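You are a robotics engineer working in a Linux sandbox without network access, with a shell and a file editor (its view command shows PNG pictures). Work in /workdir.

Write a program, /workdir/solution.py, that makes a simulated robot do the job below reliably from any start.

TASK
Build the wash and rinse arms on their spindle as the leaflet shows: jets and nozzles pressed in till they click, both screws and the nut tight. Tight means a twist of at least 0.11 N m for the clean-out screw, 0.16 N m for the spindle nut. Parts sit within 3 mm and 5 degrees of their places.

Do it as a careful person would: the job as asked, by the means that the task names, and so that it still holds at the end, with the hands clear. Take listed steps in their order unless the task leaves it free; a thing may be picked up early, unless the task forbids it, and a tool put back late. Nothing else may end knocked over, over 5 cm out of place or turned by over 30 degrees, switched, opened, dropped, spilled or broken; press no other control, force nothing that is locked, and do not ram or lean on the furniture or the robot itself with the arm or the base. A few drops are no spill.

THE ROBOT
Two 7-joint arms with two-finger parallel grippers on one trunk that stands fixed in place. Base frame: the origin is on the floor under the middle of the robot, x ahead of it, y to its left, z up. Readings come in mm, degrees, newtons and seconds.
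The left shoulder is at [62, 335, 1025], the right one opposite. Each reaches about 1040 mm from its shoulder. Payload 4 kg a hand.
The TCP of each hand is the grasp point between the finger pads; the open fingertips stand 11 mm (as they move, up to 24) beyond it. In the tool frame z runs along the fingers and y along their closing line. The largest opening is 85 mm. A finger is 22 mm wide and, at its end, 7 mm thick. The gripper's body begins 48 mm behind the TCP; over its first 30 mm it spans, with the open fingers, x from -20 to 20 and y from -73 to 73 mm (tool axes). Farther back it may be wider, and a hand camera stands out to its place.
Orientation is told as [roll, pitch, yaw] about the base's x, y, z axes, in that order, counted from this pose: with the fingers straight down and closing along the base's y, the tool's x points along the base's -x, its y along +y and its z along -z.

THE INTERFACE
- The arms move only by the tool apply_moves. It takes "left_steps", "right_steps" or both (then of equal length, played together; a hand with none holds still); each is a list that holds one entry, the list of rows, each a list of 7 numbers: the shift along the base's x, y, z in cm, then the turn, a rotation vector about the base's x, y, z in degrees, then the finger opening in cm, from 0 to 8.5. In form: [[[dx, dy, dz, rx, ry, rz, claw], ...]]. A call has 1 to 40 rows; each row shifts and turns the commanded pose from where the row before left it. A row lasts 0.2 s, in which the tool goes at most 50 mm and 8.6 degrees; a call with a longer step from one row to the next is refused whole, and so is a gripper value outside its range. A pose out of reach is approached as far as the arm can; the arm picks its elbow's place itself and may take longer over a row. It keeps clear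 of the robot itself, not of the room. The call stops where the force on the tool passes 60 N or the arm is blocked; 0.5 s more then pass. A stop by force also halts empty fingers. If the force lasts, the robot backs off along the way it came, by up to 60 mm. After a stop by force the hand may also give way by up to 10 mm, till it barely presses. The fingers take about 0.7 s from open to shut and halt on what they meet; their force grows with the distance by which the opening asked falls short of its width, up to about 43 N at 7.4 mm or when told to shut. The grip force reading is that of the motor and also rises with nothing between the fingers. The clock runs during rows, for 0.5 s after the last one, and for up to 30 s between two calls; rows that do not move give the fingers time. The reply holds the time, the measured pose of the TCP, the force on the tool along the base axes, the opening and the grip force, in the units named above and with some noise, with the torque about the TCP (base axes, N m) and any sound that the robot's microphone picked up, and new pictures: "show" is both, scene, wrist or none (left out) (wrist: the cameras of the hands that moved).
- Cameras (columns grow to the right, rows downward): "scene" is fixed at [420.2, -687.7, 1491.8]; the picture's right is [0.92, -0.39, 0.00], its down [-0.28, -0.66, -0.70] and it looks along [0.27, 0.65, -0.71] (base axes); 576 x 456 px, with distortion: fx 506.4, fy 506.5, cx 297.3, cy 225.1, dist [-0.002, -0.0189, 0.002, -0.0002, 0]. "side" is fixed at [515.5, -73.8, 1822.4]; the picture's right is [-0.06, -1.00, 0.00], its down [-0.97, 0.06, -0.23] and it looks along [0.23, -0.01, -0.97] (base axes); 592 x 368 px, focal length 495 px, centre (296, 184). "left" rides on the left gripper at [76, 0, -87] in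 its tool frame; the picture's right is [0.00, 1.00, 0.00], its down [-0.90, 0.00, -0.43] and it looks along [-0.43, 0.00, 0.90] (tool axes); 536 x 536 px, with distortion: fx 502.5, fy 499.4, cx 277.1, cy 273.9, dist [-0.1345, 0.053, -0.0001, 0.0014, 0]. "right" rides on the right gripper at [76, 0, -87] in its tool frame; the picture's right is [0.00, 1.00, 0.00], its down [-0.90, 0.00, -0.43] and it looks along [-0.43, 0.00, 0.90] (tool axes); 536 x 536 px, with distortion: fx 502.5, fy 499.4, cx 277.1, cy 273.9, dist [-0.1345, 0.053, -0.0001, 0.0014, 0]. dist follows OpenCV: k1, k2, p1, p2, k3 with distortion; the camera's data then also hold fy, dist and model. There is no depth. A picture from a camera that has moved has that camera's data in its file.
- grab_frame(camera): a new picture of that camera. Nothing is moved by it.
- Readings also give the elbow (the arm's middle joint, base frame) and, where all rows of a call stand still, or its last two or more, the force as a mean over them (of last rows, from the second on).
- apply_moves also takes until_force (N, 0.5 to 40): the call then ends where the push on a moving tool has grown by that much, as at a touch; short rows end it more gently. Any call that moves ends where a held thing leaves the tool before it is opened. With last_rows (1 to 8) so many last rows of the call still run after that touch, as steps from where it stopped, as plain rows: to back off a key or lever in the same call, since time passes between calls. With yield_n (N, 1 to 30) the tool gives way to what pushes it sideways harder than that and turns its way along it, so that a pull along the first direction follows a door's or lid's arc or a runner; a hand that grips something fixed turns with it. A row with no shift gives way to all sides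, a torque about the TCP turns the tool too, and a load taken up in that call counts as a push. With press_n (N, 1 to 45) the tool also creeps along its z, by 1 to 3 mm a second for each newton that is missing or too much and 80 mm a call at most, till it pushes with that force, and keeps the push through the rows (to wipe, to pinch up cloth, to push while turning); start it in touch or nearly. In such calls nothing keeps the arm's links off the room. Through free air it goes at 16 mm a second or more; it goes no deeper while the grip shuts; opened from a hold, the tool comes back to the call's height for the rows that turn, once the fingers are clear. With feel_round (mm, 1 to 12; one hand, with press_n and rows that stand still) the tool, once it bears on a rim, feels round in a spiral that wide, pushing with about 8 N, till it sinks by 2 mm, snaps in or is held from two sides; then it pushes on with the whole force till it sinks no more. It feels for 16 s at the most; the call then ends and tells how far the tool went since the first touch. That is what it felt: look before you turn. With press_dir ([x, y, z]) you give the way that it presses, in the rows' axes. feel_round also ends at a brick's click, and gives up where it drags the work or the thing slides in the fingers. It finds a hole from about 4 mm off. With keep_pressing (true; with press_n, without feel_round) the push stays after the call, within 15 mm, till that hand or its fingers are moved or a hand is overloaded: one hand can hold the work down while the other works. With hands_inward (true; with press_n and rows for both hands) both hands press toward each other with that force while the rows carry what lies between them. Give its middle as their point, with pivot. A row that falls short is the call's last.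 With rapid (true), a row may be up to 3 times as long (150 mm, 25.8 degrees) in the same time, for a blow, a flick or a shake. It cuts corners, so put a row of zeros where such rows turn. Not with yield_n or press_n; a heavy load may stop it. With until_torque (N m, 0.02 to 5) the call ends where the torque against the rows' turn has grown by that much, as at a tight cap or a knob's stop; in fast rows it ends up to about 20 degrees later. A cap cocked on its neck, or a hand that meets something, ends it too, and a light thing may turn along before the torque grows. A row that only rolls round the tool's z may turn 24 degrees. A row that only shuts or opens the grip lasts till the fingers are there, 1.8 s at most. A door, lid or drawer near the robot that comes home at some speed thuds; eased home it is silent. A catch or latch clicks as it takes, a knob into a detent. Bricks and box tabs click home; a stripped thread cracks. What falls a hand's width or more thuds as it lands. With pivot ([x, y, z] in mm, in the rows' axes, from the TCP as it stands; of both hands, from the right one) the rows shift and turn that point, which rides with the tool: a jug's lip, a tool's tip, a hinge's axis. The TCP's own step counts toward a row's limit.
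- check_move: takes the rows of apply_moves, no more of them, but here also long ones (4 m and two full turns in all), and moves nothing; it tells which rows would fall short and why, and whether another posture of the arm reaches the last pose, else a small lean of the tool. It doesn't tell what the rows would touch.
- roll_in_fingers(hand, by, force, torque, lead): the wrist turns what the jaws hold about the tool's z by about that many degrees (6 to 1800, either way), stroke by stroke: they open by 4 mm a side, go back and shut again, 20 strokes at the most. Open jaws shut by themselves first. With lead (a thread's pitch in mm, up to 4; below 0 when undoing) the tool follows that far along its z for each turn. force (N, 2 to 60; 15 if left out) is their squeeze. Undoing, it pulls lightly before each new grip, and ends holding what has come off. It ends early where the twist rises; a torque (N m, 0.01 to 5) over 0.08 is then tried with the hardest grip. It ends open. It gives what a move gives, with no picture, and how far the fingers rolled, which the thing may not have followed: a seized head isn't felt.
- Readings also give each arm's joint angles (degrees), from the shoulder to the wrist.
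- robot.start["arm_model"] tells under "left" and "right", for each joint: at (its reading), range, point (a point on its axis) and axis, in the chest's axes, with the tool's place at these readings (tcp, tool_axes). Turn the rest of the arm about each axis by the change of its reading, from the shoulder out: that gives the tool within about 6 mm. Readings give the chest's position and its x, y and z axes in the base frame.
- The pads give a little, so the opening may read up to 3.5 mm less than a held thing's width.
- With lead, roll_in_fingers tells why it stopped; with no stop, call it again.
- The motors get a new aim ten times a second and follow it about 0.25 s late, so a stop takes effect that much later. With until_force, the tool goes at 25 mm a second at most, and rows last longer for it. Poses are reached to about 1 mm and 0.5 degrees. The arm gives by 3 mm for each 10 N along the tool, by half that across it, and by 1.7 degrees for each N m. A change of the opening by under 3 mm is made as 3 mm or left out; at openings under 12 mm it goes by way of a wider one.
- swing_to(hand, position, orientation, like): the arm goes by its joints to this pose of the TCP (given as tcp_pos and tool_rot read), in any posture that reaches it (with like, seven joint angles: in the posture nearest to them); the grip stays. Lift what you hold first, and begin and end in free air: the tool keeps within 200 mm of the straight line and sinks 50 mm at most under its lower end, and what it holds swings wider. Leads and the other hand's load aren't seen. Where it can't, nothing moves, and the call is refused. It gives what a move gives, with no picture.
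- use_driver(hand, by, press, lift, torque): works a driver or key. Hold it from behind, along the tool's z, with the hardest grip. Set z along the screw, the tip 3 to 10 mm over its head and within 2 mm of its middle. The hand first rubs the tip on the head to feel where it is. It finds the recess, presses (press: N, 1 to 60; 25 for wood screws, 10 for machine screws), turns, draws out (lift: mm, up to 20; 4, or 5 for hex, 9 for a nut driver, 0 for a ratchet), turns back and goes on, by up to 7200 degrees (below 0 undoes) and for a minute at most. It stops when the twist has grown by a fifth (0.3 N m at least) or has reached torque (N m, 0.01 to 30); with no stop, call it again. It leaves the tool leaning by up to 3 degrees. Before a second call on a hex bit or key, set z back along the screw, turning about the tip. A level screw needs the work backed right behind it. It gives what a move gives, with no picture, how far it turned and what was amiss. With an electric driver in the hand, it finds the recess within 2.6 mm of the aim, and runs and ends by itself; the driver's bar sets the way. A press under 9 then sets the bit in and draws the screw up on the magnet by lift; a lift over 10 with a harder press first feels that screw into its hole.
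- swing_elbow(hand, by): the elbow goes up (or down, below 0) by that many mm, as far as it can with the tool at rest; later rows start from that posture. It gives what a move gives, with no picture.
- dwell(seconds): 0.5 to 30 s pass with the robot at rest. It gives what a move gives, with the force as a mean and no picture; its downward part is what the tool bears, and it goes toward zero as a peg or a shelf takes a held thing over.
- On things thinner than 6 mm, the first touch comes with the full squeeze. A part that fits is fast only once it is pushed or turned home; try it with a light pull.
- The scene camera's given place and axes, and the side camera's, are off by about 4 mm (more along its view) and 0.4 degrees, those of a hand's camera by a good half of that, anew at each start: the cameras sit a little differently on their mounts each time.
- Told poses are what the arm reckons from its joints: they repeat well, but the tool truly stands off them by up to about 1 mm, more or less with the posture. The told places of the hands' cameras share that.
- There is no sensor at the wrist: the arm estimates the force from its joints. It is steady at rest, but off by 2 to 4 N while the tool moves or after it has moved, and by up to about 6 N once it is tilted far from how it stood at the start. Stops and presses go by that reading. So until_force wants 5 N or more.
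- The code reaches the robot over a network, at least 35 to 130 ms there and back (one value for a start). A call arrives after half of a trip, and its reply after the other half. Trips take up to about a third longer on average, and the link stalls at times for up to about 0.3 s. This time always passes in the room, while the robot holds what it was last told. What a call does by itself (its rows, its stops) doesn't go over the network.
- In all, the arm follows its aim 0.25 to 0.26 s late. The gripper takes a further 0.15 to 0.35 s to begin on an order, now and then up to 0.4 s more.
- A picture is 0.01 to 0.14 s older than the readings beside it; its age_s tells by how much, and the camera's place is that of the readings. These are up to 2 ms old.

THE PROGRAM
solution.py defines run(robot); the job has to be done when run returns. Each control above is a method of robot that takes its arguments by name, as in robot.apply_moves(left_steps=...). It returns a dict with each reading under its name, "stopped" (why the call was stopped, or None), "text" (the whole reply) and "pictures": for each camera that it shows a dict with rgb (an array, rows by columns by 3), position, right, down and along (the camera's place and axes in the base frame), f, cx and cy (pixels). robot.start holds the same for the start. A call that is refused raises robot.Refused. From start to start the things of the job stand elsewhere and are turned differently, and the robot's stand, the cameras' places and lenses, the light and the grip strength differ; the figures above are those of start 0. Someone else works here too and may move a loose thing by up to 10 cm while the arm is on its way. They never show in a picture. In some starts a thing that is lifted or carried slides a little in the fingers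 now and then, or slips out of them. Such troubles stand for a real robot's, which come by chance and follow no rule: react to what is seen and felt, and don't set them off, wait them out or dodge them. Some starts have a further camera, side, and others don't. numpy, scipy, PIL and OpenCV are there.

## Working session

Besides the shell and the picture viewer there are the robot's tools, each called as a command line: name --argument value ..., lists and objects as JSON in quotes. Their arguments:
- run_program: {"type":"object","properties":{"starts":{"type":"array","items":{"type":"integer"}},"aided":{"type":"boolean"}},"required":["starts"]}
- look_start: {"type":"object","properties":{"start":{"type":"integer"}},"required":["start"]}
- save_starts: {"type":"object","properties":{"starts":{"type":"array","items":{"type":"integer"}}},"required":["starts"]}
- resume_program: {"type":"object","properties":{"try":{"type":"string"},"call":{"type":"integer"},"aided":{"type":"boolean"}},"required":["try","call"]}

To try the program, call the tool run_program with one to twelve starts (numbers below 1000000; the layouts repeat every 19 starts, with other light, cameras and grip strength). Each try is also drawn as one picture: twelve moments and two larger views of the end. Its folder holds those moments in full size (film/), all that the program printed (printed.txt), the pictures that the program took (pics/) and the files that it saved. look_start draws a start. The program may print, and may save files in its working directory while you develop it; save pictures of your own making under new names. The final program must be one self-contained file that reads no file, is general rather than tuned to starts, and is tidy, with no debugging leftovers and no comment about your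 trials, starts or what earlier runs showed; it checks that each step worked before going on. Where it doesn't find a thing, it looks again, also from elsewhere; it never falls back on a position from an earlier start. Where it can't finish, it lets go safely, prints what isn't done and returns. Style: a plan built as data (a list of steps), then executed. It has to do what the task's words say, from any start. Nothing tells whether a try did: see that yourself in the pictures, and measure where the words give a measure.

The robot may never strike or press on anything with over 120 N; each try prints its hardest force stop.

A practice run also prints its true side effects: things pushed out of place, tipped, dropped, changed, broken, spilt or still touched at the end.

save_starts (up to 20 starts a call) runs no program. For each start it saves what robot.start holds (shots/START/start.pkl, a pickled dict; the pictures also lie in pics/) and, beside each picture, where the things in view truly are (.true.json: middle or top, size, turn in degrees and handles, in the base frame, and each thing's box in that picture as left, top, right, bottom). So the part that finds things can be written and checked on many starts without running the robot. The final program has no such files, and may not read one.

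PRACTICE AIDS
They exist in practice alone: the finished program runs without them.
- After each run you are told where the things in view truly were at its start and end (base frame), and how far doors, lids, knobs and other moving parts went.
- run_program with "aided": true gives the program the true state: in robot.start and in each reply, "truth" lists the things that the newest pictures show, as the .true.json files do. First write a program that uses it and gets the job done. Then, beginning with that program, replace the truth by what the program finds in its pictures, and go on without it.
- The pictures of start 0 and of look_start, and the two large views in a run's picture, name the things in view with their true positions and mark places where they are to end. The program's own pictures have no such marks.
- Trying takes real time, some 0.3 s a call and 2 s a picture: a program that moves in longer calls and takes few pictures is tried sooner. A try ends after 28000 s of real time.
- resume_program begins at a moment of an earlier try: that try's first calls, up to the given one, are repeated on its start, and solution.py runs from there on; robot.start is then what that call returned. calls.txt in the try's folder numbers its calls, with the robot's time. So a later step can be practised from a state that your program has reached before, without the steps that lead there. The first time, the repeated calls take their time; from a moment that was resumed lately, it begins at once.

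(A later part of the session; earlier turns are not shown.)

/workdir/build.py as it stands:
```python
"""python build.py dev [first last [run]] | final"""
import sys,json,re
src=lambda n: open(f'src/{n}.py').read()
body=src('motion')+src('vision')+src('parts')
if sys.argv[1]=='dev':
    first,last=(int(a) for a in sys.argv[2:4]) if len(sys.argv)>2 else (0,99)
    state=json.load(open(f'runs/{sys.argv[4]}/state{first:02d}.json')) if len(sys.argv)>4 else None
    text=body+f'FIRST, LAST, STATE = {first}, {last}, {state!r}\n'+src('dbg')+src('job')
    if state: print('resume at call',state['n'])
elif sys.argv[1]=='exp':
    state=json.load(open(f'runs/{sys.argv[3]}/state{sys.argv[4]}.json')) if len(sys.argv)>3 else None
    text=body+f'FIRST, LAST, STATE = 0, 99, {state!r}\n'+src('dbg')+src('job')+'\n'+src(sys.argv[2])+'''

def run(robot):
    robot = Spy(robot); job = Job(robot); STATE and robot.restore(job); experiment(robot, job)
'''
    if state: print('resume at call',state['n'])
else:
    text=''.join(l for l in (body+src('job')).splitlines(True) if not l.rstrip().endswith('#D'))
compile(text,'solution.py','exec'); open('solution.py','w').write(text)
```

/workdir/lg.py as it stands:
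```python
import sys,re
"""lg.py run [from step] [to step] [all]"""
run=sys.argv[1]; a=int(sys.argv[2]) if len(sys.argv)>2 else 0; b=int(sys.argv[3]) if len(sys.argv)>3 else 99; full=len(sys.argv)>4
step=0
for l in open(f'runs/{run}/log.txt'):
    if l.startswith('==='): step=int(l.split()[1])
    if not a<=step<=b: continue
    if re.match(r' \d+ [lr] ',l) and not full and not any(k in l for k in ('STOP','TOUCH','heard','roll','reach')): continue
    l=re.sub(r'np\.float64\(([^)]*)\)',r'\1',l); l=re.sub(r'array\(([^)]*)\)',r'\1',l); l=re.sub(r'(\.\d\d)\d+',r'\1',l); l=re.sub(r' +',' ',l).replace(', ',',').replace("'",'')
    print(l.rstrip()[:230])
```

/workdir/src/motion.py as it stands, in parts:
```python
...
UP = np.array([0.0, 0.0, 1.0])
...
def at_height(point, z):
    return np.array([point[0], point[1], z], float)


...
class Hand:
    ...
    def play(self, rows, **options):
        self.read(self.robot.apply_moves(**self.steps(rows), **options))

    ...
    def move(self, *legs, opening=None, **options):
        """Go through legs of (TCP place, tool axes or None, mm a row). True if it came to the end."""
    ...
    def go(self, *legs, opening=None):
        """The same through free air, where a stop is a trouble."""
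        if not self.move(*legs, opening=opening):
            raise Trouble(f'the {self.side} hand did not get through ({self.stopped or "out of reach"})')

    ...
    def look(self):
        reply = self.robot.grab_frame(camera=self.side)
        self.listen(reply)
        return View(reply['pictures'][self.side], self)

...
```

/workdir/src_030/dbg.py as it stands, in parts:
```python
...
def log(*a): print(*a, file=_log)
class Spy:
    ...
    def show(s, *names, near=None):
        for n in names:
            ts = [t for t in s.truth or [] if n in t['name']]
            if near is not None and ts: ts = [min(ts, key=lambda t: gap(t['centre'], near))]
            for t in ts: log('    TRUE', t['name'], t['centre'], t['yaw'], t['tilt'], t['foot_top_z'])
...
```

```bash
cd /workdir && python lg.py 030_start307 6 6 all | sed -n 12,34p; for r in 035 036 037; do echo == $r; python lg.py ${r}_start307 0 99 all | head -40 | cut -c1-170; done
```

```text
 TRUE wash arm [812.0,232.0,809.0] -90.0 0 [793.0,826.0]
 57 l 13 [724.1,-84.0,958.4] [0.1,35.1,147.9] F[2.0,-0.5,-2.6] Tz0.0 w43.7 t99.2/109
held wash arm shift [-1.47 0.96 0. ] 0.24 [728.3 -84.4 947.6]
 TRUE wash arm [728.0,-86.0,927.0] -57.0 0 [910.0,944.0]
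spindle [727.8 -82.8 786. ] -83.7 0.24 [728.99 -84.13 900. ] 0.48
 59 l 2 [724.2,-82.1,944.2] [0.0,34.7,147.9] F[0.4,-0.7,-2.3] Tz0.28 w43.7 t100.7/112
 60 l 1 [725.3,-84.0,948.1] [0.1,35.1,147.9] F[0.3,-1.6,-2.4] Tz0.24 w43.7 t101.5/113
 61 l 1 [724.9,-83.4,947.9] [0.1,35.1,147.9] F[0.8,-0.6,-2.6] Tz0.11 w43.7 t102.4/114
 62 l 23 {until_force: 8} [725.6,-83.6,871.7] [0.1,35.0,147.9] F[1.4,0.4,-4.4] Tz0.08 w43.7 t106.8/119 TOUCH
 63 l 7 {until_force: 8} [725.7,-83.4,866.8] [0.0,35.4,147.9] F[1.1,-0.8,-1.9] Tz0.35 w43.7 t108.4/122 TOUCH
 64 l 6 {until_force: 8} [725.7,-83.5,866.8] [-0.1,35.3,147.8] F[1.8,0.2,-2.7] Tz0.24 w43.7 t109.8/125 TOUCH
lowered 28.0
 65 l 3 {press_n: 6,press_dir: [0,0,-1],feel_round: 3} [725.2,-81.4,864.4] [0.6,35.8,146.8] F[-1.0,-2.0,2.6] Tz0.28 w43.1 t127.1/169 the left tool went since the first touch: [-0.6,2.3,-2.5]
 66 l 6 {until_force: 8} [725.4,-82.2,863.6] [0.6,35.9,147.3] F[4.4,-1.2,0.3] Tz-0.03 w42.8 t128.4/172 TOUCH
lowered 24.8
 67 l 3 {press_n: 6,press_dir: [0,0,-1],feel_round: 3} [727.1,-82.4,863.2] [0.8,34.8,146.2] F[2.6,-1.4,0.0] Tz0.22 w42.5 t142.3/210 the left tool went since the first touch: [1.6,-0.4,-0.3] STOP or is held from two sides; the comm
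 68 l 6 {until_force: 8} [727.0,-82.4,863.2] [0.7,34.8,146.2] F[1.2,-2.2,-1.5] Tz0.15 w42.5 t143.7/214 TOUCH
lowered 24.4
 69 l 3 {press_n: 6,press_dir: [0,0,-1],feel_round: 3} [725.5,-82.4,862.9] [0.6,36.1,145.6] F[1.2,1.3,2.8] Tz0.08 w42.5 t160.9/259 the left tool went since the first touch: [-1.4,0.1,-0.4]
 70 l 8 [724.9,-83.8,969.3] [0.8,35.8,145.6] F[2.2,-2.2,-4.3] Tz0.02 w42.5 t163.9/265
TROUBLE the wash arm does not go down the spindle
 71 l 1 [724.8,-84.6,953.5] [0.2,35.0,148.0] F[0.6,-2.0,-2.6] Tz0.27 w42.5 t165.5/268
held wash arm shift [ 2.66 -1.24 0. ] 0.46 [730.6 -87.5 942.7]
== 035
 1 l 5 [725.4,-83.5,879.9] [-0.1,35.2,147.9] F[1.5,0.1,-4.7] Tz0.13 w43.7 t111.5/3
 TRUE wash arm [729.0,-86.0,853.0] -56.0 6 [823.0,883.0]
 TRUE bearing bush [729.0,-85.0,825.0] -123.0 0 [808.0,842.0]
 3 l 1 [725.0,-82.8,881.0] [-0.1,35.6,147.8] F[4.0,-4.4,-5.3] Tz0.27 w43.7 t112.5/5
 4 l 21 {until_force: 6} [725.0,-82.7,867.1] [-0.1,35.6,147.8] F[3.5,-2.6,-0.2] Tz0.2 w43.7 t115.4/11 TOUCH
TRY -1.5 1.5
 TRUE wash arm [729.0,-85.0,840.0] -56.0 5 [811.0,869.0]
 TRUE bearing bush [729.0,-85.0,812.0] -123.0 0 [795.0,829.0]
 6 l 5 [724.3,-82.4,875.6] [-0.1,35.1,147.8] F[6.2,-3.4,-5.9] Tz0.14 w43.7 t117.2/15
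 TRUE wash arm [729.0,-85.0,849.0] -56.0 3 [824.0,873.0]
 TRUE bearing bush [729.0,-85.0,821.0] -123.0 2 [804.0,838.0]
 8 l 2 [724.2,-82.4,882.4] [-0.3,35.1,147.8] F[6.7,-0.6,-5.2] Tz-0.22 w43.7 t118.4/19
 9 l 21 {until_force: 6} [724.1,-82.7,870.7] [-0.2,35.2,147.8] F[6.3,-3.6,-3.4] Tz0.22 w43.7 t121.0/24 TOUCH
TRY -2.5 0
 TRUE wash arm [728.0,-85.0,844.0] -56.0 3 [820.0,867.0]
 TRUE bearing bush [729.0,-85.0,816.0] -122.0 2 [798.0,833.0]
 11 l 4 [724.3,-82.2,878.3] [-0.3,35.1,147.8] F[6.4,-3.4,-7.8] Tz0.11 w43.7 t122.7/27
 TRUE wash arm [728.0,-85.0,851.0] -56.0 3 [828.0,874.0]
 TRUE bearing bush [729.0,-85.0,823.0] -122.0 2 [806.0,841.0]
 13 l 1 [724.3,-82.1,878.8] [-0.2,35.0,147.8] F[3.5,-2.0,-6.0] Tz0.02 w43.7 t123.7/30
 14 l 20 {until_force: 6} [724.4,-82.3,866.7] [-0.1,35.2,147.8] F[3.2,-3.4,-1.0] Tz0.18 w43.7 t126.8/36 TOUCH
TRY 0 2.5
 TRUE wash arm [729.0,-85.0,840.0] -56.0 3 [815.0,864.0]
 TRUE bearing bush [728.0,-85.0,812.0] -122.0 0 [795.0,829.0]
 16 l 5 [724.1,-82.0,880.2] [-0.1,35.0,147.8] F[1.4,-1.1,-3.8] Tz0.0 w43.7 t128.7/40
 TRUE wash arm [728.0,-85.0,853.0] -56.0 2 [831.0,875.0]
 TRUE bearing bush [729.0,-85.0,825.0] -122.0 1 [808.0,843.0]
== 036
 1 l 7 [725.5,-83.6,883.6] [0.1,35.1,147.9] F[2.0,-0.2,-2.1] Tz0.18 w43.7 t104.4/2
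 2 l 1 [725.6,-83.5,879.6] [0.1,35.1,147.9] F[-0.1,-1.2,-2.1] Tz0.23 w43.7 t105.5/3
TRY 0.4 -0.2
 TRUE wash arm [731.0,-87.0,852.0] -57.0 0 [835.0,869.0]
 TRUE bearing bush [729.0,-85.0,812.0] -123.0 0 [795.0,829.0]
 4 l 14 {until_force: 5} [726.1,-83.2,873.1] [0.1,35.0,147.9] F[0.1,-0.3,-0.7] Tz0.19 w43.7 t108.8/9 TOUCH
DOWN False
 TRUE wash arm [731.0,-86.0,845.0] -57.0 1 [828.0,863.0]
 TRUE bearing bush [729.0,-85.0,812.0] -123.0 0 [795.0,829.0]
 6 l 3 [725.8,-83.4,882.2] [0.1,35.1,147.9] F[0.9,-0.9,-3.7] Tz0.02 w43.7 t110.2/12
 7 l 1 [726.3,-84.9,880.2] [-0.5,35.1,147.5] F[1.4,0.5,-2.3] Tz0.18 w43.7 t111.2/13
 8 l 1 [726.3,-83.3,880.6] [-0.5,35.1,147.5] F[2.9,-1.1,-1.7] Tz0.22 w43.7 t112.1/13
 9 l 1 [726.1,-84.0,880.7] [0.1,35.0,147.9] F[2.5,0.1,-2.7] Tz-0.01 w43.7 t113.0/14
 10 l 1 [726.5,-84.0,880.6] [0.1,35.0,147.9] F[2.3,-0.1,-2.6] Tz0.01 w43.7 t113.8/15
TRY 1.2 -0.7
 TRUE wash arm [731.0,-87.0,852.0] -57.0 1 [835.0,870.0]
 TRUE bearing bush [729.0,-85.0,812.0] -123.0 0 [795.0,829.0]
 12 l 15 {until_force: 5} [726.8,-84.4,873.4] [-0.3,35.0,147.7] F[2.8,-1.5,-0.7] Tz0.39 w43.7 t117.4/21 TOUCH
DOWN False
 TRUE wash arm [732.0,-87.0,845.0] -57.0 1 [828.0,863.0]
 TRUE bearing bush [729.0,-85.0,812.0] -123.0 1 [795.0,829.0]
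 14 l 3 [726.9,-84.6,882.1] [-0.2,35.0,147.7] F[2.7,-1.9,-3.4] Tz0.08 w43.7 t118.8/24
 15 l 1 [724.0,-82.6,880.2] [-0.2,35.0,147.7] F[2.1,0.5,-2.3] Tz0.04 w43.7 t119.7/25
TRY -1.2 0.7
 TRUE wash arm [729.0,-86.0,852.0] -57.0 1 [834.0,870.0]
 TRUE bearing bush [729.0,-85.0,812.0] -123.0 0 [795.0,829.0]
 17 l 14 {until_force: 5} [724.5,-82.7,865.6] [0.4,34.9,148.1] F[3.3,-1.1,-1.2] Tz0.35 w43.7 t123.3/31
DOWN True
 TRUE wash arm [729.0,-86.0,838.0] -57.0 1 [820.0,855.0]
 TRUE bearing bush [729.0,-85.0,812.0] -123.0 0 [795.0,829.0]
 19 l 5 [724.4,-82.5,882.4] [0.4,35.0,148.1] F[1.1,-1.0,-2.0] Tz0.15 w43.7 t125.2/35
 20 l 1 [725.9,-82.0,880.3] [0.0,34.8,148.2] F[1.7,-2.0,-2.7] Tz0.25 w43.7 t126.5/37
TRY 0.7 1.2
 TRUE wash arm [731.0,-85.0,853.0] -56.0 1 [834.0,871.0]
 TRUE bearing bush [729.0,-85.0,812.0] -122.0 0 [795.0,829.0]
 22 l 14 {until_force: 5} [725.5,-81.8,871.7] [0.0,34.8,148.2] F[2.5,-0.9,-3.6] Tz0.19 w43.7 t129.5/41 TOUCH
DOWN False
 TRUE wash arm [730.0,-85.0,844.0] -57.0 1 [825.0,862.0]
 TRUE bearing bush [729.0,-85.0,812.0] -121.0 0 [795.0,829.0]
 24 l 3 [725.5,-82.5,883.6] [0.1,34.8,148.3] F[1.1,-1.8,-2.5] Tz0.14 w43.7 t130.9/44
== 037
 1 l 7 [724.3,-81.7,883.9] [0.1,35.1,147.9] F[3.2,0.7,-3.0] Tz0.07 w43.7 t104.6/3
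 2 l 1 [725.4,-83.9,880.2] [-0.4,35.0,147.6] F[1.5,0.3,-3.7] Tz0.15 w43.7 t105.5/3
 3 l 1 [725.8,-83.5,879.9] [-0.3,35.0,147.7] F[1.3,-0.6,-3.4] Tz0.32 w43.7 t106.3/4
 4 l 1 [725.5,-83.1,881.6] [-0.3,35.0,147.7] F[2.2,-1.1,-3.5] Tz0.15 w43.7 t107.2/5
 5 l 1 [725.7,-83.2,879.9] [-0.3,34.9,147.7] F[0.1,-1.2,-3.4] Tz0.29 w43.7 t108.0/7
TRY -40 2.2
 TRUE wash arm [730.0,-86.0,852.0] -57.0 0 [835.0,869.0]
 TRUE bearing bush [729.0,-85.0,812.0] -123.0 0 [795.0,829.0]
 7 l 14 {until_force: 5} [726.0,-83.3,873.4] [-0.3,34.9,147.7] F[1.7,-1.7,-2.0] Tz0.21 w43.7 t111.3/12 TOUCH
 8 l 3 {press_n: 6,press_dir: [0,0,-1],feel_round: 3} [725.3,-83.8,867.2] [-1.1,34.9,147.7] F[0.6,-0.5,-0.5] Tz0.33 w43.7 t123.2/40 the left tool went since the first tou
DOWN False
 TRUE wash arm [730.0,-86.0,839.0] -55.0 4 [813.0,865.0]
 TRUE bearing bush [729.0,-85.0,812.0] -122.0 0 [795.0,829.0]
 10 l 4 [725.4,-83.8,882.1] [-1.1,34.8,147.7] F[0.4,-1.2,-5.3] Tz0.22 w43.7 t124.8/45
 11 l 1 [725.1,-82.1,881.3] [0.3,35.6,147.9] F[3.4,-3.6,-4.4] Tz-0.05 w43.7 t125.6/47
 12 l 1 [724.7,-82.1,881.4] [-0.1,35.3,147.9] F[5.7,-7.3,-5.4] Tz0.04 w43.7 t126.5/48
 13 l 1 [724.0,-81.8,881.4] [0.0,35.4,147.9] F[6.0,-7.3,-4.6] Tz0.11 w43.7 t127.3/50
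 14 l 1 [724.0,-81.7,881.4] [0.1,35.4,147.9] F[5.8,-7.1,-4.3] Tz0.1 w43.7 t128.2/52
TRY 80 2.2
 TRUE wash arm [728.0,-85.0,854.0] -56.0 2 [833.0,874.0]
 TRUE bearing bush [729.0,-85.0,826.0] -123.0 2 [809.0,844.0]
 16 l 14 {until_force: 5} [724.2,-81.6,874.6] [0.1,35.3,147.9] F[1.1,-2.3,-2.5] Tz0.13 w43.7 t131.0/58 TOUCH
 17 l 3 {press_n: 6,press_dir: [0,0,-1],feel_round: 3} [725.6,-82.4,864.6] [0.6,35.9,147.4] F[3.9,3.1,2.3] Tz0.08 w42.8 t148.9/101 the left tool went since the first touc
DOWN False
 TRUE wash arm [729.0,-85.0,837.0] -51.0 5 [808.0,866.0]
 TRUE bearing bush [728.0,-85.0,812.0] -121.0 0 [795.0,829.0]
 19 l 5 [725.0,-82.4,871.2] [0.7,35.4,148.3] F[8.8,-0.9,-5.3] Tz0.23 w42.8 t150.8/105
 20 l 1 [723.4,-82.3,872.0] [-0.1,35.1,148.9] F[11.2,-0.5,-7.9] Tz0.16 w42.8 t151.6/107
 21 l 1 [722.2,-82.1,873.7] [-0.1,34.6,148.8] F[10.7,-0.8,-7.9] Tz0.25 w42.8 t152.5/109
 22 l 1 [722.4,-82.0,875.5] [-0.1,34.5,148.9] F[11.8,-0.5,-8.8] Tz0.14 w42.8 t153.3/111
 23 l 1 [722.4,-82.1,880.0] [-0.2,34.5,148.9] F[10.2,0.1,-9.3] Tz0.01 w42.8 t154.2/113
TRY 200 2.2
 TRUE wash arm [727.0,-85.0,852.0] -47.0 2 [831.0,872.0]
 TRUE bearing bush [729.0,-85.0,827.0] -117.0 2 [809.0,844.0]
 25 l 14 {until_force: 5} [722.2,-82.2,876.7] [-0.2,34.6,148.9] F[4.4,-3.0,-1.7] Tz0.16 w42.8 t156.5/118 TOUCH
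 26 l 3 {press_n: 6,press_dir: [0,0,-1],feel_round: 3} [724.8,-83.4,864.4] [-0.4,34.7,148.5] F[2.3,1.5,4.5] Tz0.12 w42.5 t174.8/167 the left tool went since the first tou
DOWN False
 TRUE wash arm [729.0,-86.0,836.0] -47.0 2 [814.0,858.0]
 TRUE bearing bush [729.0,-85.0,812.0] -118.0 0 [795.0,829.0]
 28 l 5 [724.4,-83.4,873.5] [-0.7,34.1,149.0] F[4.9,-1.5,-5.0] Tz0.1 w42.5 t176.6/172
```

```bash
cd /workdir && for r in 042_start305 042_start306 042_start307 042_start308 042_start309 042_start310 042_start311 030_start300 030_start301 030_start302 030_start303 030_start304; do echo == $r; python lg.py $r 6 6 all | tail -14 | grep -v "^ TRUE\|^slid\|^spindle" | cut -c1-130 | tail -9; done
```

```text
== 042_start305
 64 l 1 [747.0,-83.5,949.1] [-0.4,34.8,148.3] F[-0.9,-2.9,-3.2] Tz0.26 w43.5 t97.8/96
 65 l 14 {until_force: 8} [747.1,-83.0,880.3] [-0.4,34.8,148.3] F[0.5,-3.9,-1.7] Tz0.3 w43.5 t101.3/99
 66 l 1 [747.2,-83.1,880.8] [-0.4,34.8,148.3] F[0.5,-3.8,-1.7] Tz0.29 w43.5 t102.1/100
 67 l 16 {until_force: 5} [746.8,-82.6,864.3] [-0.4,34.8,148.3] F[-0.6,-2.2,-0.8] Tz0.2 w43.5 t105.8/104
ease [0. 0. 0.] True -9.2 [-0.6 -2.2 -0.8]
 68 l 6 {until_force: 8} [747.7,-82.8,839.9] [-0.3,35.0,148.4] F[-0.8,-2.2,0.1] Tz0.28 w43.5 t107.6/105
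lowered 0.4
 69 l 1 [747.6,-82.9,838.4] [-0.3,35.0,148.4] F[-0.4,-2.7,1.3] Tz0.1 w53.2 t108.8/107
 70 l 7 [746.8,-82.9,954.6] [-0.2,34.9,148.4] F[-0.3,-2.4,1.9] Tz0.22 w53.2 t110.7/108
== 042_start306
 65 l 2 [707.3,-79.9,947.9] [0.3,35.3,147.5] F[-0.1,0.4,-1.9] Tz0.04 w43.6 t99.0/98
 66 l 14 {until_force: 8} [707.2,-79.3,879.5] [0.2,35.3,147.5] F[-0.6,1.5,-2.2] Tz0.21 w43.6 t102.5/101
 67 l 1 [707.2,-79.4,879.8] [0.2,35.3,147.5] F[-0.7,1.5,-2.1] Tz0.22 w43.6 t103.3/102
 68 l 16 {until_force: 5} [707.4,-79.6,862.7] [0.2,35.3,147.5] F[-1.4,1.2,-2.4] Tz0.16 w43.6 t107.0/106
ease [0. 0. 0.] True -10.3 [-1.4 1.2 -2.4]
 69 l 6 {until_force: 8} [707.7,-79.2,838.9] [0.2,35.4,147.4] F[-0.9,2.1,-1.4] Tz0.18 w43.6 t108.8/108
lowered -0.1
 70 l 1 [707.4,-79.2,838.5] [0.2,35.4,147.4] F[-1.1,2.1,1.0] Tz0.13 w54.4 t109.9/109
 71 l 7 [707.7,-78.9,954.7] [0.2,35.3,147.5] F[-0.3,1.4,-0.1] Tz-0.08 w54.4 t111.9/110
== 042_start307
 65 l 1 [724.8,-83.2,951.2] [0.1,35.0,147.9] F[0.2,-1.0,-3.4] Tz0.13 w43.7 t106.2/96
 66 l 14 {until_force: 8} [725.3,-83.7,884.1] [0.1,35.0,147.9] F[2.6,-0.4,-2.1] Tz0.15 w43.7 t109.8/99
 67 l 1 [725.3,-83.7,884.6] [0.1,35.0,147.9] F[2.5,-0.4,-2.2] Tz0.15 w43.7 t110.7/100
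 68 l 16 {until_force: 5} [724.9,-83.3,869.0] [0.1,35.0,147.9] F[1.4,0.9,-2.1] Tz0.1 w43.7 t114.5/104
ease [0. 0. 0.] True -7.4 [ 1.4 0.9 -2.1]
 69 l 6 {until_force: 8} [725.4,-83.0,840.3] [0.1,35.0,147.9] F[0.2,-0.8,-2.3] Tz0.42 w43.7 t116.4/108
lowered -2.1
 70 l 1 [725.6,-83.5,841.2] [0.1,35.0,147.9] F[0.3,-1.2,0.5] Tz0.15 w54.2 t117.6/109
 71 l 7 [725.1,-82.9,955.3] [0.1,34.9,147.9] F[2.4,0.3,-0.4] Tz0.08 w54.2 t119.7/111
== 042_start308
 64 l 1 [704.7,-46.1,950.5] [0.2,34.9,149.4] F[0.0,-1.4,-2.8] Tz0.03 w43.6 t100.9/99
 65 l 14 {until_force: 8} [704.4,-46.7,882.8] [0.2,34.9,149.4] F[0.6,-2.3,-2.2] Tz0.13 w43.6 t104.3/102
 66 l 1 [704.6,-46.8,883.5] [0.2,34.9,149.4] F[0.6,-2.2,-2.2] Tz0.13 w43.6 t105.1/103
 67 l 16 {until_force: 5} [704.1,-46.5,867.3] [0.2,34.9,149.4] F[-0.2,-1.1,-2.2] Tz0.07 w43.6 t108.9/107
ease [0. 0. 0.] True -8.4 [-0.2 -1.1 -2.2]
 68 l 6 {until_force: 8} [704.5,-46.6,840.5] [0.2,34.9,149.4] F[0.4,-0.5,-1.5] Tz-0.02 w43.6 t110.6/111
lowered -1.2
 69 l 1 [704.3,-47.5,841.5] [0.2,34.9,149.8] F[0.8,-1.4,0.6] Tz-0.05 w54.4 t111.8/113
 70 l 7 [703.6,-46.6,955.4] [0.2,34.7,149.8] F[0.3,-1.4,-0.6] Tz0.08 w54.4 t113.8/114
== 042_start309
 64 l 1 [722.3,-60.5,949.5] [-0.4,35.0,148.7] F[0.3,0.9,-3.7] Tz-0.03 w43.7 t100.1/95
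 65 l 14 {until_force: 8} [722.2,-60.5,879.7] [-0.4,35.0,148.7] F[1.0,1.1,-2.1] Tz0.02 w43.7 t103.7/98
 66 l 1 [722.2,-60.6,880.4] [-0.4,35.0,148.7] F[0.9,1.2,-2.1] Tz0.02 w43.7 t104.5/99
 67 l 16 {until_force: 5} [722.4,-59.9,863.9] [-0.4,35.0,148.7] F[0.9,0.5,-3.7] Tz0.0 w43.7 t108.2/102
ease [0. 0. 0.] True -10.0 [ 0.9 0.5 -3.7]
 68 l 6 {until_force: 8} [722.5,-60.9,839.2] [-0.4,35.1,148.7] F[3.0,0.6,-1.0] Tz-0.06 w43.7 t110.0/105
lowered -0.7
 69 l 1 [722.2,-59.9,838.5] [-0.4,35.1,148.7] F[2.7,0.1,1.4] Tz0.0 w54.4 t111.2/106
 70 l 7 [722.0,-60.4,955.3] [-0.4,35.0,148.7] F[0.8,0.5,-1.3] Tz-0.06 w54.4 t113.2/107
== 042_start310
 60 l 1 [701.7,-59.3,948.6] [0.3,34.8,148.6] F[-1.0,0.2,-3.4] Tz-0.02 w43.7 t96.0/90
 61 l 14 {until_force: 8} [701.8,-59.4,880.2] [0.3,34.8,148.5] F[-0.9,0.6,-3.3] Tz0.1 w43.7 t99.4/93
 62 l 1 [702.0,-59.4,880.2] [0.3,34.8,148.6] F[-0.8,0.6,-3.1] Tz0.09 w43.7 t100.2/93
 63 l 16 {until_force: 5} [702.5,-59.5,864.5] [0.3,34.8,148.5] F[-1.3,1.5,-2.4] Tz-0.02 w43.7 t104.0/97
ease [0. 0. 0.] True -8.7 [-1.3 1.5 -2.4]
 64 l 6 {until_force: 8} [702.2,-59.6,838.8] [-0.2,34.9,148.3] F[-1.2,1.5,0.2] Tz-0.05 w43.7 t105.8/99
lowered -0.4
 65 l 1 [701.8,-59.2,837.7] [-0.1,34.9,148.3] F[-1.0,1.5,1.3] Tz-0.07 w54.2 t107.0/100
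 66 l 7 [701.4,-59.1,954.8] [-0.1,34.9,148.3] F[0.0,1.5,-0.6] Tz-0.2 w54.2 t109.0/101
== 042_start311
 64 l 1 [720.1,-66.4,952.7] [-0.2,35.2,148.5] F[-1.5,-1.5,-2.6] Tz0.08 w43.7 t100.6/98
 65 l 14 {until_force: 8} [720.3,-65.5,884.3] [0.4,35.0,148.8] F[-0.8,-1.5,-2.1] Tz0.33 w43.7 t104.0/101
 66 l 1 [720.3,-65.6,884.6] [0.4,35.0,148.8] F[-0.7,-1.5,-2.1] Tz0.31 w43.7 t104.8/102
 67 l 16 {until_force: 5} [720.7,-65.9,868.8] [0.4,35.0,148.8] F[-1.0,-0.8,-0.7] Tz0.15 w43.7 t108.6/106
ease [0. 0. 0.] True -8.6 [-1. -0.8 -0.7]
 68 l 6 {until_force: 8} [720.7,-65.9,841.0] [0.4,35.0,148.8] F[-1.6,-1.7,-2.3] Tz0.43 w43.7 t110.3/109
lowered -2.4
 69 l 1 [720.8,-66.0,842.7] [0.4,35.0,148.8] F[-0.3,-0.9,1.5] Tz0.19 w54.3 t111.3/110
 70 l 7 [720.1,-65.7,955.1] [0.4,34.9,148.8] F[-1.2,0.4,-0.3] Tz0.2 w54.3 t113.3/111
== 030_start300
 62 l 13 [760.5,-54.8,959.5] [0.0,35.6,150.7] F[0.7,0.6,-1.2] Tz0.04 w43.6 t101.4/115
held wash arm shift [-1. 0.01 0. ] 0.44 [764.8 -56.2 948.6]
 64 l 1 [760.5,-51.0,952.1] [-0.1,34.6,151.2] F[1.2,0.9,-2.2] Tz0.1 w43.6 t102.6/118
held wash arm shift [ 1.44 -0.12 0. ] 0.57 [765.9 -53.1 941.1]
 66 l 1 [759.8,-51.9,948.4] [-0.1,34.6,151.2] F[1.3,1.3,-2.7] Tz0.11 w43.6 t103.7/120
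 67 l 23 {until_force: 8} [759.5,-52.3,839.1] [0.0,34.7,151.3] F[0.7,0.1,-0.6] Tz0.06 w43.6 t108.9/127
lowered 0.1
 68 l 1 [759.8,-52.3,838.0] [0.0,34.7,151.3] F[0.7,0.6,0.7] Tz0.07 w54.3 t110.2/129
 69 l 7 [759.8,-52.4,955.4] [0.0,34.7,151.3] F[0.8,-0.1,0.2] Tz0.03 w54.3 t112.3/131
== 030_start301
held wash arm shift [0.16 0.09 0. ] 0.57 [788.1 277.4 826.3]
 61 l 13 [728.0,-48.3,958.2] [0.4,35.2,150.4] F[2.7,-2.5,-2.2] Tz-0.01 w43.5 t97.6/107
held wash arm shift [-0.31 0.21 0. ] 0.65 [732.4 -50.6 947.1]
 63 l 2 [729.1,-45.1,945.3] [-0.2,34.7,150.1] F[3.0,-2.9,-1.5] Tz0.3 w43.5 t98.8/109
 64 l 1 [728.7,-46.8,948.1] [-0.2,34.7,150.1] F[3.3,-2.2,-3.1] Tz0.14 w43.5 t99.6/110
 65 l 23 {until_force: 8} [729.0,-47.2,839.1] [-0.2,34.7,150.1] F[1.0,-1.1,1.0] Tz0.25 w43.5 t105.1/117 TOUCH
lowered -0.0
 66 l 1 [728.7,-47.3,839.4] [-0.2,35.0,150.1] F[2.5,-1.1,2.4] Tz0.17 w53.1 t106.3/119
 67 l 7 [728.5,-47.6,954.8] [-0.2,34.9,150.1] F[2.1,-3.4,-0.6] Tz0.27 w53.1 t108.3/120
== 030_start302
held wash arm shift [0.58 0.46 0. ] 0.49 [798.7 234.1 827.5]
 59 l 15 [743.7,-108.8,958.1] [0.1,35.4,147.0] F[-0.4,-0.8,-1.5] Tz-0.16 w43.7 t95.6/116
held wash arm shift [-1.57 -0.81 0. ] 0.56 [ 747.8 -111.9 947.7]
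 61 l 2 [744.5,-107.5,943.9] [0.2,34.5,147.2] F[-0.5,-1.5,-3.3] Tz0.0 w43.7 t96.7/118
 62 l 1 [744.2,-108.5,948.0] [0.0,35.0,147.0] F[0.2,-1.7,-3.9] Tz-0.07 w43.7 t97.5/118
 63 l 23 {until_force: 8} [744.4,-109.1,839.6] [0.0,35.1,147.0] F[1.0,-2.2,0.1] Tz0.12 w43.7 t102.7/125
lowered 1.2
 64 l 1 [744.2,-109.2,837.8] [0.0,35.0,147.0] F[0.8,-2.1,0.7] Tz0.04 w54.2 t103.8/127
 65 l 7 [743.4,-108.6,952.5] [0.0,34.9,147.0] F[0.7,-1.1,-1.6] Tz-0.11 w54.2 t105.8/131
== 030_start303
held wash arm shift [-0.64 0.38 0. ] 0.55 [833.9 224.9 826.2]
 60 l 14 [710.9,-89.2,958.5] [0.1,35.5,146.7] F[-4.3,1.4,-0.4] Tz0.15 w43.5 t102.2/114
held wash arm shift [-0.74 -0.47 0. ] 0.3 [713.7 -91.2 947.4]
 62 l 2 [710.3,-85.4,945.8] [-0.3,34.5,146.6] F[-3.2,-0.2,-1.7] Tz0.09 w43.5 t103.5/116
 63 l 1 [711.5,-87.8,946.9] [0.1,34.9,147.3] F[-1.7,-0.8,-2.6] Tz0.05 w43.5 t104.3/117
 64 l 22 {until_force: 8} [711.0,-88.3,839.8] [0.0,35.1,147.3] F[-4.4,0.0,-1.4] Tz0.18 w43.5 t109.7/126 TOUCH
lowered 0.7
 65 l 1 [711.1,-88.4,840.2] [0.1,35.1,147.3] F[-5.1,-0.1,1.7] Tz0.1 w53.2 t110.9/129
 66 l 7 [710.5,-87.8,954.9] [0.1,35.0,147.3] F[-3.2,0.3,1.8] Tz0.02 w53.2 t113.0/131
== 030_start304
held wash arm shift [-0.42 -0.26 0. ] 0.58 [719.5 -72.5 944.2]
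 64 l 2 [715.9,-72.0,949.0] [-0.3,35.0,148.0] F[1.3,-1.2,-2.6] Tz0.0 w43.5 t105.5/118
 65 l 1 [715.6,-70.6,948.0] [0.3,35.1,148.3] F[0.4,-1.2,-3.4] Tz0.15 w43.5 t106.4/120
 66 l 1 [715.4,-72.2,948.1] [0.2,35.1,148.2] F[-0.2,-1.0,-4.3] Tz0.07 w43.5 t107.2/121
 67 l 1 [715.9,-70.9,947.6] [0.3,35.1,148.3] F[0.1,-0.8,-3.6] Tz0.08 w43.5 t108.1/122
 68 l 23 {until_force: 8} [716.3,-71.9,840.2] [0.1,35.3,148.2] F[-0.2,0.2,1.7] Tz-0.04 w43.5 t113.4/129
lowered 1.1
 69 l 1 [716.2,-71.9,840.5] [0.0,35.2,148.1] F[-0.6,0.3,0.7] Tz-0.06 w53.2 t115.9/133
 70 l 7 [716.2,-71.2,953.9] [0.0,35.1,148.2] F[0.7,0.4,-1.3] Tz-0.08 w53.2 t117.9/134
```

```bash
cd /workdir && for r in 031 032 033 034; do echo == $r; python lg.py ${r}_start307 0 99 all | head -34 | cut -c1-150; done; cat runs/042_start300/calls.txt | sed -n 60,72p | cut -c1-200
```

```text
== 031
 1 l 7 {until_force: 14} [726.5,-83.8,865.0] [-0.2,35.4,147.8] F[3.6,-1.9,-1.4] Tz0.25 w43.7 t111.6/4 TOUCH
 TRUE wash arm [730.0,-86.0,838.0] -56.0 9 [801.0,875.0]
 TRUE bearing bush [728.0,-85.0,812.0] -123.0 0 [795.0,829.0]
PUSH 14 False -1.89 [ 3.6 -1.9 -1.4]
 3 l 6 {until_force: 20} [726.7,-83.9,864.2] [-0.3,35.6,147.7] F[3.5,-2.7,-1.0] Tz0.23 w43.7 t113.7/10 TOUCH
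 TRUE wash arm [730.0,-86.0,837.0] -55.0 9 [800.0,875.0]
 TRUE bearing bush [728.0,-85.0,812.0] -122.0 0 [795.0,829.0]
PUSH 20 False -2.69 [ 3.5 -2.7 -1. ]
 5 l 6 {until_force: 28} [726.8,-84.0,863.4] [-0.4,36.4,147.5] F[-4.6,4.1,19.1] Tz0.21 w43.7 t115.7/16
 TRUE wash arm [730.0,-86.0,837.0] -55.0 9 [799.0,876.0]
 TRUE bearing bush [729.0,-85.0,812.0] -122.0 0 [795.0,829.0]
PUSH 28 True -3.5 [-4.6 4.1 19.1]
== 032
 TRUE wash arm [729.0,-86.0,840.0] -57.0 6 [808.0,871.0]
 TRUE bearing bush [728.0,-85.0,812.0] -123.0 0 [795.0,829.0]
 2 l 1 [725.2,-83.5,866.9] [-0.1,35.3,147.8] F[1.7,0.4,0.3] Tz0.2 w54.2 t111.3/3
 TRUE wash arm [729.0,-86.0,840.0] -57.0 6 [810.0,870.0]
 TRUE bearing bush [728.0,-85.0,812.0] -123.0 0 [795.0,829.0]
 4 l 4 [725.1,-82.8,906.5] [-0.1,35.3,147.9] F[1.2,-2.8,0.3] Tz0.12 w54.2 t113.0/5
 TRUE wash arm [729.0,-86.0,840.0] -57.0 6 [810.0,870.0]
 TRUE bearing bush [728.0,-85.0,812.0] -123.0 0 [795.0,829.0]
== 033
 1 l 2 [727.7,-84.6,867.3] [0.1,31.1,148.0] F[1.0,0.8,-1.1] Tz0.1 w43.7 t110.9/2
TILT 31
 TRUE wash arm [730.0,-86.0,840.0] -56.0 8 [804.0,876.0]
 TRUE bearing bush [729.0,-85.0,812.0] -123.0 1 [795.0,829.0]
 3 l 2 [729.2,-85.7,867.4] [0.2,26.3,147.6] F[-1.0,1.9,2.9] Tz0.22 w43.7 t112.1/6
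TILT 27
 TRUE wash arm [730.0,-87.0,840.0] -56.0 9 [803.0,877.0]
 TRUE bearing bush [729.0,-85.0,812.0] -122.0 1 [795.0,829.0]
 5 l 2 [730.3,-86.3,867.3] [0.1,22.6,147.8] F[-6.5,6.4,2.4] Tz0.16 w43.7 t113.3/9
TILT 23
 TRUE wash arm [730.0,-86.0,839.0] -55.0 9 [802.0,877.0]
 TRUE bearing bush [728.0,-85.0,812.0] -122.0 0 [795.0,829.0]
 7 l 2 [728.5,-84.6,866.1] [-0.2,35.3,147.6] F[1.2,1.0,-0.2] Tz0.2 w42.8 t114.7/13
TILT 35
 TRUE wash arm [731.0,-86.0,839.0] -50.0 7 [805.0,873.0]
 TRUE bearing bush [729.0,-85.0,812.0] -117.0 0 [795.0,829.0]
 9 l 2 [725.4,-83.4,866.3] [-0.4,39.3,147.6] F[6.9,-1.9,-2.0] Tz0.12 w42.8 t115.9/16
TILT 39
 TRUE wash arm [729.0,-86.0,839.0] -49.0 4 [813.0,866.0]
 TRUE bearing bush [729.0,-85.0,812.0] -116.0 1 [795.0,830.0]
 11 l 2 [722.9,-81.9,865.8] [-0.2,43.3,147.8] F[6.0,-1.2,-3.2] Tz0.19 w42.8 t117.1/19
TILT 43
 TRUE wash arm [728.0,-86.0,839.0] -49.0 0 [823.0,856.0]
 TRUE bearing bush [729.0,-85.0,812.0] -116.0 1 [795.0,830.0]
 13 l 2 [720.2,-80.2,865.3] [0.2,47.2,148.1] F[4.8,-2.6,-3.0] Tz0.13 w42.8 t118.3/23
TILT 47
 TRUE wash arm [727.0,-85.0,839.0] -49.0 4 [812.0,867.0]
 TRUE bearing bush [729.0,-85.0,812.0] -116.0 1 [795.0,830.0]
 15 l 3 [724.3,-83.7,867.1] [-0.1,35.2,147.9] F[3.0,0.3,-3.4] Tz0.12 w42.5 t120.0/27
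TILT 35
 TRUE wash arm [728.0,-86.0,839.0] -47.0 1 [820.0,859.0]
 TRUE bearing bush [728.0,-85.0,812.0] -115.0 1 [795.0,830.0]
 17 l 7 {until_force: 8} [724.5,-83.8,867.1] [-0.1,35.0,147.9] F[0.4,1.9,-2.5] Tz0.03 w42.5 t121.6/31 TOUCH
 TRUE wash arm [728.0,-86.0,839.0] -47.0 1 [820.0,858.0]
== 034
 1 l 3 [720.3,-80.0,865.9] [0.0,45.0,148.0] F[6.0,-2.0,-1.7] Tz0.2 w43.7 t111.1/3
TILT 45
 TRUE wash arm [728.0,-85.0,840.0] -56.0 2 [819.0,861.0]
 TRUE bearing bush [729.0,-85.0,812.0] -123.0 2 [795.0,830.0]
 3 l 3 [725.3,-83.4,867.1] [0.1,34.6,147.8] F[0.9,-1.3,0.3] Tz0.21 w43.7 t112.5/7
TILT 35
 TRUE wash arm [729.0,-86.0,840.0] -56.0 3 [816.0,864.0]
 TRUE bearing bush [729.0,-85.0,812.0] -122.0 1 [795.0,830.0]
 5 l 1 [725.2,-83.3,867.0] [0.1,34.8,147.8] F[-0.9,-0.2,4.0] Tz0.22 w43.7 t113.7/10
 6 l 1 [725.9,-83.7,866.2] [0.0,35.1,147.7] F[-2.0,1.7,8.4] Tz0.16 w43.7 t114.5/12
 TRUE wash arm [730.0,-86.0,839.0] -56.0 4 [812.0,866.0]
 TRUE bearing bush [729.0,-85.0,812.0] -122.0 1 [795.0,829.0]
 8 l 1 [726.9,-84.0,864.9] [0.0,35.5,147.7] F[-1.4,1.1,10.6] Tz0.22 w43.7 t115.6/15
 9 l 1 [727.0,-84.0,863.8] [0.0,35.7,147.7] F[-3.7,3.5,16.4] Tz0.19 w43.7 t116.4/17
 TRUE wash arm [730.0,-86.0,837.0] -54.0 9 [800.0,874.0]
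 TRUE bearing bush [729.0,-85.0,812.0] -122.0 0 [795.0,829.0]
 11 l 1 [727.2,-84.3,863.2] [0.1,36.0,147.7] F[-4.9,5.4,19.9] Tz0.1 w43.1 t117.6/20
 12 l 1 [728.7,-85.4,858.1] [0.0,36.2,147.7] F[-3.5,2.0,19.5] Tz0.22 w42.5 t118.5/22
 TRUE wash arm [730.0,-86.0,837.0] -48.0 8 [800.0,873.0]
 TRUE bearing bush [729.0,-85.0,812.0] -116.0 0 [795.0,829.0]
 14 l 1 [728.7,-85.4,857.9] [-0.1,36.3,147.7] F[-5.6,4.9,23.3] Tz0.16 w42.5 t119.8/26
 15 l 1 [729.9,-86.1,849.5] [-0.1,36.3,147.7] F[1.0,1.5,21.1] Tz0.25 w42.5 t120.7/28
 TRUE wash arm [730.0,-86.0,837.0] -48.0 8 [800.0,873.0]
 TRUE bearing bush [729.0,-85.0,812.0] -116.0 0 [795.0,829.0]
 17 l 1 [729.7,-86.0,849.8] [-0.1,36.4,147.7] F[0.9,-1.5,0.5] Tz0.21 w60.1 t123.5/34
 TRUE wash arm [730.0,-86.0,837.0] -48.0 8 [801.0,872.0]
 TRUE bearing bush [729.0,-85.0,812.0] -116.0 0 [795.0,829.0]
60 100.2 s apply_moves
61 100.3 s grab_frame
62 101.5 s apply_moves
63 102.3 s apply_moves
64 103.1 s apply_moves
65 106.6 s apply_moves
66 107.4 s apply_moves
67 112.0 s apply_moves
68 113.2 s apply_moves
69 114.5 s apply_moves
70 120.0 s apply_moves
71 121.3 s apply_moves
72 130.7 s apply_moves
```

```bash
cd /workdir && cat > src/e9.py <<'E'
def experiment(robot, job):
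    hand = job.left
    hand.opening = 0
    hand.aim, hand.aim_rot = hand.pos, hand.rot
    def see(label):
        hand.look(); log(label); robot.show('wash arm', 'bush')
    see('START')
    top = hand.pos
    ok = hand.move((hand.aim - UP * 14, None, 1), until_force=5)
    see(f'SLOW {ok}')
    hand.move((at_height(hand.aim, 885), None, 4))
    see('LIFTED')
    ok = hand.move((at_height(hand.aim, 870), None, 1), until_force=5)
    see(f'AGAIN {ok}')
    hand.go(opening=56)
    see('OPENED')
E
python build.py exp e9
```

```text
(no output)
```

resume_program --try "042_start300" --call 67 --aided true

```text
start 300: the program ran to its end; ended at 122 s after 9 calls; force stops 0; side effects: none; picture: runs/043_start300/film.png
truly, at the start (base frame, mm): spindle stand middle [765.0, -54.0, 820.0], turned -99.0 degrees; thrust washer middle [621.0, 369.0, 752.0], turned -88.0 degrees; bearing bush middle [623.0, 311.0, 765.0], turned -88.0 degrees; wash arm middle [779.0, 262.0, 764.0], turned -88.0 degrees; arm spacer middle [625.0, 257.0, 759.0], turned -88.0 degrees; rinse arm middle [705.0, 260.0, 760.0], turned -88.0 degrees; top washer middle [627.0, 203.0, 752.0], turned -88.0 degrees; clean-out screw middle [790.0, -420.0, 765.0], turned -90.0 degrees; clean-out screw middle [725.0, -420.0, 765.0], turned -90.0 degrees; wash jet middle [790.0, -265.0, 759.0], turned -90.0 degrees; wash jet middle [790.0, -315.0, 759.0], turned -90.0 degrees; wash jet middle [790.0, -365.0, 759.0], turned -90.0 degrees; wash jet middle [725.0, -265.0, 759.0], turned -90.0 degrees; wash jet middle [725.0, -315.0, 759.0], turned -90.0 degrees; wash jet middle [725.0, -365.0, 759.0], turned -90.0 degrees; rinse nozzle middle [660.0, -265.0, 758.0],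 turned -90.0 degrees
truly, at the end (base frame, mm): spindle stand middle [765.0, -54.0, 820.0], turned -99.0 degrees; thrust washer middle [765.0, -54.0, 790.0], turned -117.0 degrees; bearing bush middle [765.0, -55.0, 812.0], turned -116.0 degrees; wash arm middle [766.0, -55.0, 838.0], turned -54.0 degrees; arm spacer middle [625.0, 257.0, 759.0], turned -88.0 degrees; rinse arm middle [705.0, 260.0, 760.0], turned -88.0 degrees; top washer middle [627.0, 203.0, 752.0], turned -88.0 degrees; clean-out screw middle [790.0, -420.0, 765.0], turned -90.0 degrees; clean-out screw middle [725.0, -420.0, 765.0], turned -90.0 degrees; wash jet middle [790.0, -265.0, 759.0], turned -90.0 degrees; wash jet middle [790.0, -315.0, 759.0], turned -90.0 degrees; wash jet middle [790.0, -365.0, 759.0], turned -90.0 degrees; wash jet middle [725.0, -265.0, 759.0], turned -90.0 degrees; wash jet middle [725.0, -315.0, 759.0], turned -90.0 degrees; wash jet middle [725.0, -365.0, 759.0], turned -90.0 degrees; rinse nozzle middle [660.0, -265.0, 758.0], turned -90.0 degrees
```

```bash
cd /workdir && python lg.py 043_start300 0 99 all | cut -c1-170; ls runs/043_start300
```

```text
START
 TRUE wash arm [766.0,-55.0,842.0] -54.0 2 [822.0,863.0]
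 TRUE bearing bush [765.0,-55.0,816.0] -116.0 0 [799.0,833.0]
 2 l 14 {until_force: 5} [761.1,-52.7,865.6] [-0.3,35.0,150.7] F[0.4,0.1,-2.2] Tz0.23 w43.6 t114.5/5 TOUCH
SLOW False
 TRUE wash arm [766.0,-55.0,838.0] -54.0 2 [817.0,859.0]
 TRUE bearing bush [765.0,-55.0,812.0] -116.0 0 [795.0,829.0]
 4 l 5 [761.0,-52.6,883.7] [-0.3,35.0,150.7] F[-0.5,-0.3,-3.9] Tz0.14 w43.6 t117.1/10
LIFTED
 TRUE wash arm [766.0,-55.0,855.0] -54.0 2 [835.0,876.0]
 TRUE bearing bush [765.0,-54.0,829.0] -116.0 0 [812.0,846.0]
 6 l 15 {until_force: 5} [761.3,-52.7,868.1] [-0.3,34.9,150.7] F[0.0,-0.1,-2.5] Tz0.26 w43.6 t120.9/16
AGAIN True
 TRUE wash arm [766.0,-55.0,840.0] -54.0 2 [820.0,861.0]
 TRUE bearing bush [765.0,-55.0,814.0] -116.0 0 [797.0,831.0]
 8 l 1 [761.5,-53.2,868.9] [0.3,34.9,151.0] F[0.6,-0.4,0.5] Tz0.28 w56.3 t122.3/19
OPENED
 TRUE wash arm [766.0,-55.0,838.0] -54.0 2 [817.0,859.0]
 TRUE bearing bush [765.0,-55.0,812.0] -116.0 0 [795.0,829.0]
calls.txt
film
film.png
log.txt
p001_l_.pkl
p003_l_.pkl
p005_l_.pkl
p007_l_.pkl
p009_l_.pkl
pics
printed.txt
solution.py
```

```bash
cd /workdir && cat > src/e9.py <<'E'
def experiment(robot, job):
    hand = job.left
    hand.opening = 0
    hand.aim, hand.aim_rot = hand.pos, hand.rot
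    def see(label):
        hand.look(); log(label); robot.show('wash arm', 'bush')
    see('START')
    for n in (6, 1, 1, 1, 1, 1, 1, 1, 1, 1, 1, 1, 1, 1, 1):
        hand.play([np.array([0, 0, -1., 0, 0, 0])] * n, until_force=5)
        see(f'step')
E
python build.py exp e9
```

```text
(no output)
```

resume_program --try "042_start300" --call 66 --aided true

```text
start 300: the program ran to its end; ended at 124 s after 31 calls; force stops 0; side effects: wash arms wash is still touched; picture: runs/044_start300/film.png
truly, at the start (base frame, mm): spindle stand middle [765.0, -54.0, 820.0], turned -99.0 degrees; thrust washer middle [621.0, 369.0, 752.0], turned -88.0 degrees; bearing bush middle [623.0, 311.0, 765.0], turned -88.0 degrees; wash arm middle [779.0, 262.0, 764.0], turned -88.0 degrees; arm spacer middle [625.0, 257.0, 759.0], turned -88.0 degrees; rinse arm middle [705.0, 260.0, 760.0], turned -88.0 degrees; top washer middle [627.0, 203.0, 752.0], turned -88.0 degrees; clean-out screw middle [790.0, -420.0, 765.0], turned -90.0 degrees; clean-out screw middle [725.0, -420.0, 765.0], turned -90.0 degrees; wash jet middle [790.0, -265.0, 759.0], turned -90.0 degrees; wash jet middle [790.0, -315.0, 759.0], turned -90.0 degrees; wash jet middle [790.0, -365.0, 759.0], turned -90.0 degrees; wash jet middle [725.0, -265.0, 759.0], turned -90.0 degrees; wash jet middle [725.0, -315.0, 759.0], turned -90.0 degrees; wash jet middle [725.0, -365.0, 759.0], turned -90.0 degrees; rinse nozzle middle [660.0, -265.0, 758.0], turned -90.0 degrees
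truly, at the end (base frame, mm): spindle stand middle [765.0, -54.0, 820.0], turned -99.0 degrees; thrust washer middle [765.0, -55.0, 790.0], turned -117.0 degrees; bearing bush middle [765.0, -55.0, 812.0], turned -116.0 degrees; wash arm middle [766.0, -55.0, 838.0], turned -54.0 degrees; arm spacer middle [625.0, 257.0, 759.0], turned -88.0 degrees; rinse arm middle [705.0, 260.0, 760.0], turned -88.0 degrees; top washer middle [627.0, 203.0, 752.0], turned -88.0 degrees; clean-out screw middle [790.0, -420.0, 765.0], turned -90.0 degrees; clean-out screw middle [725.0, -420.0, 765.0], turned -90.0 degrees; wash jet middle [790.0, -265.0, 759.0], turned -90.0 degrees; wash jet middle [790.0, -315.0, 759.0], turned -90.0 degrees; wash jet middle [790.0, -365.0, 759.0], turned -90.0 degrees; wash jet middle [725.0, -265.0, 759.0], turned -90.0 degrees; wash jet middle [725.0, -315.0, 759.0], turned -90.0 degrees; wash jet middle [725.0, -365.0, 759.0], turned -90.0 degrees; rinse nozzle middle [660.0, -265.0, 758.0], turned -90.0 degrees
```

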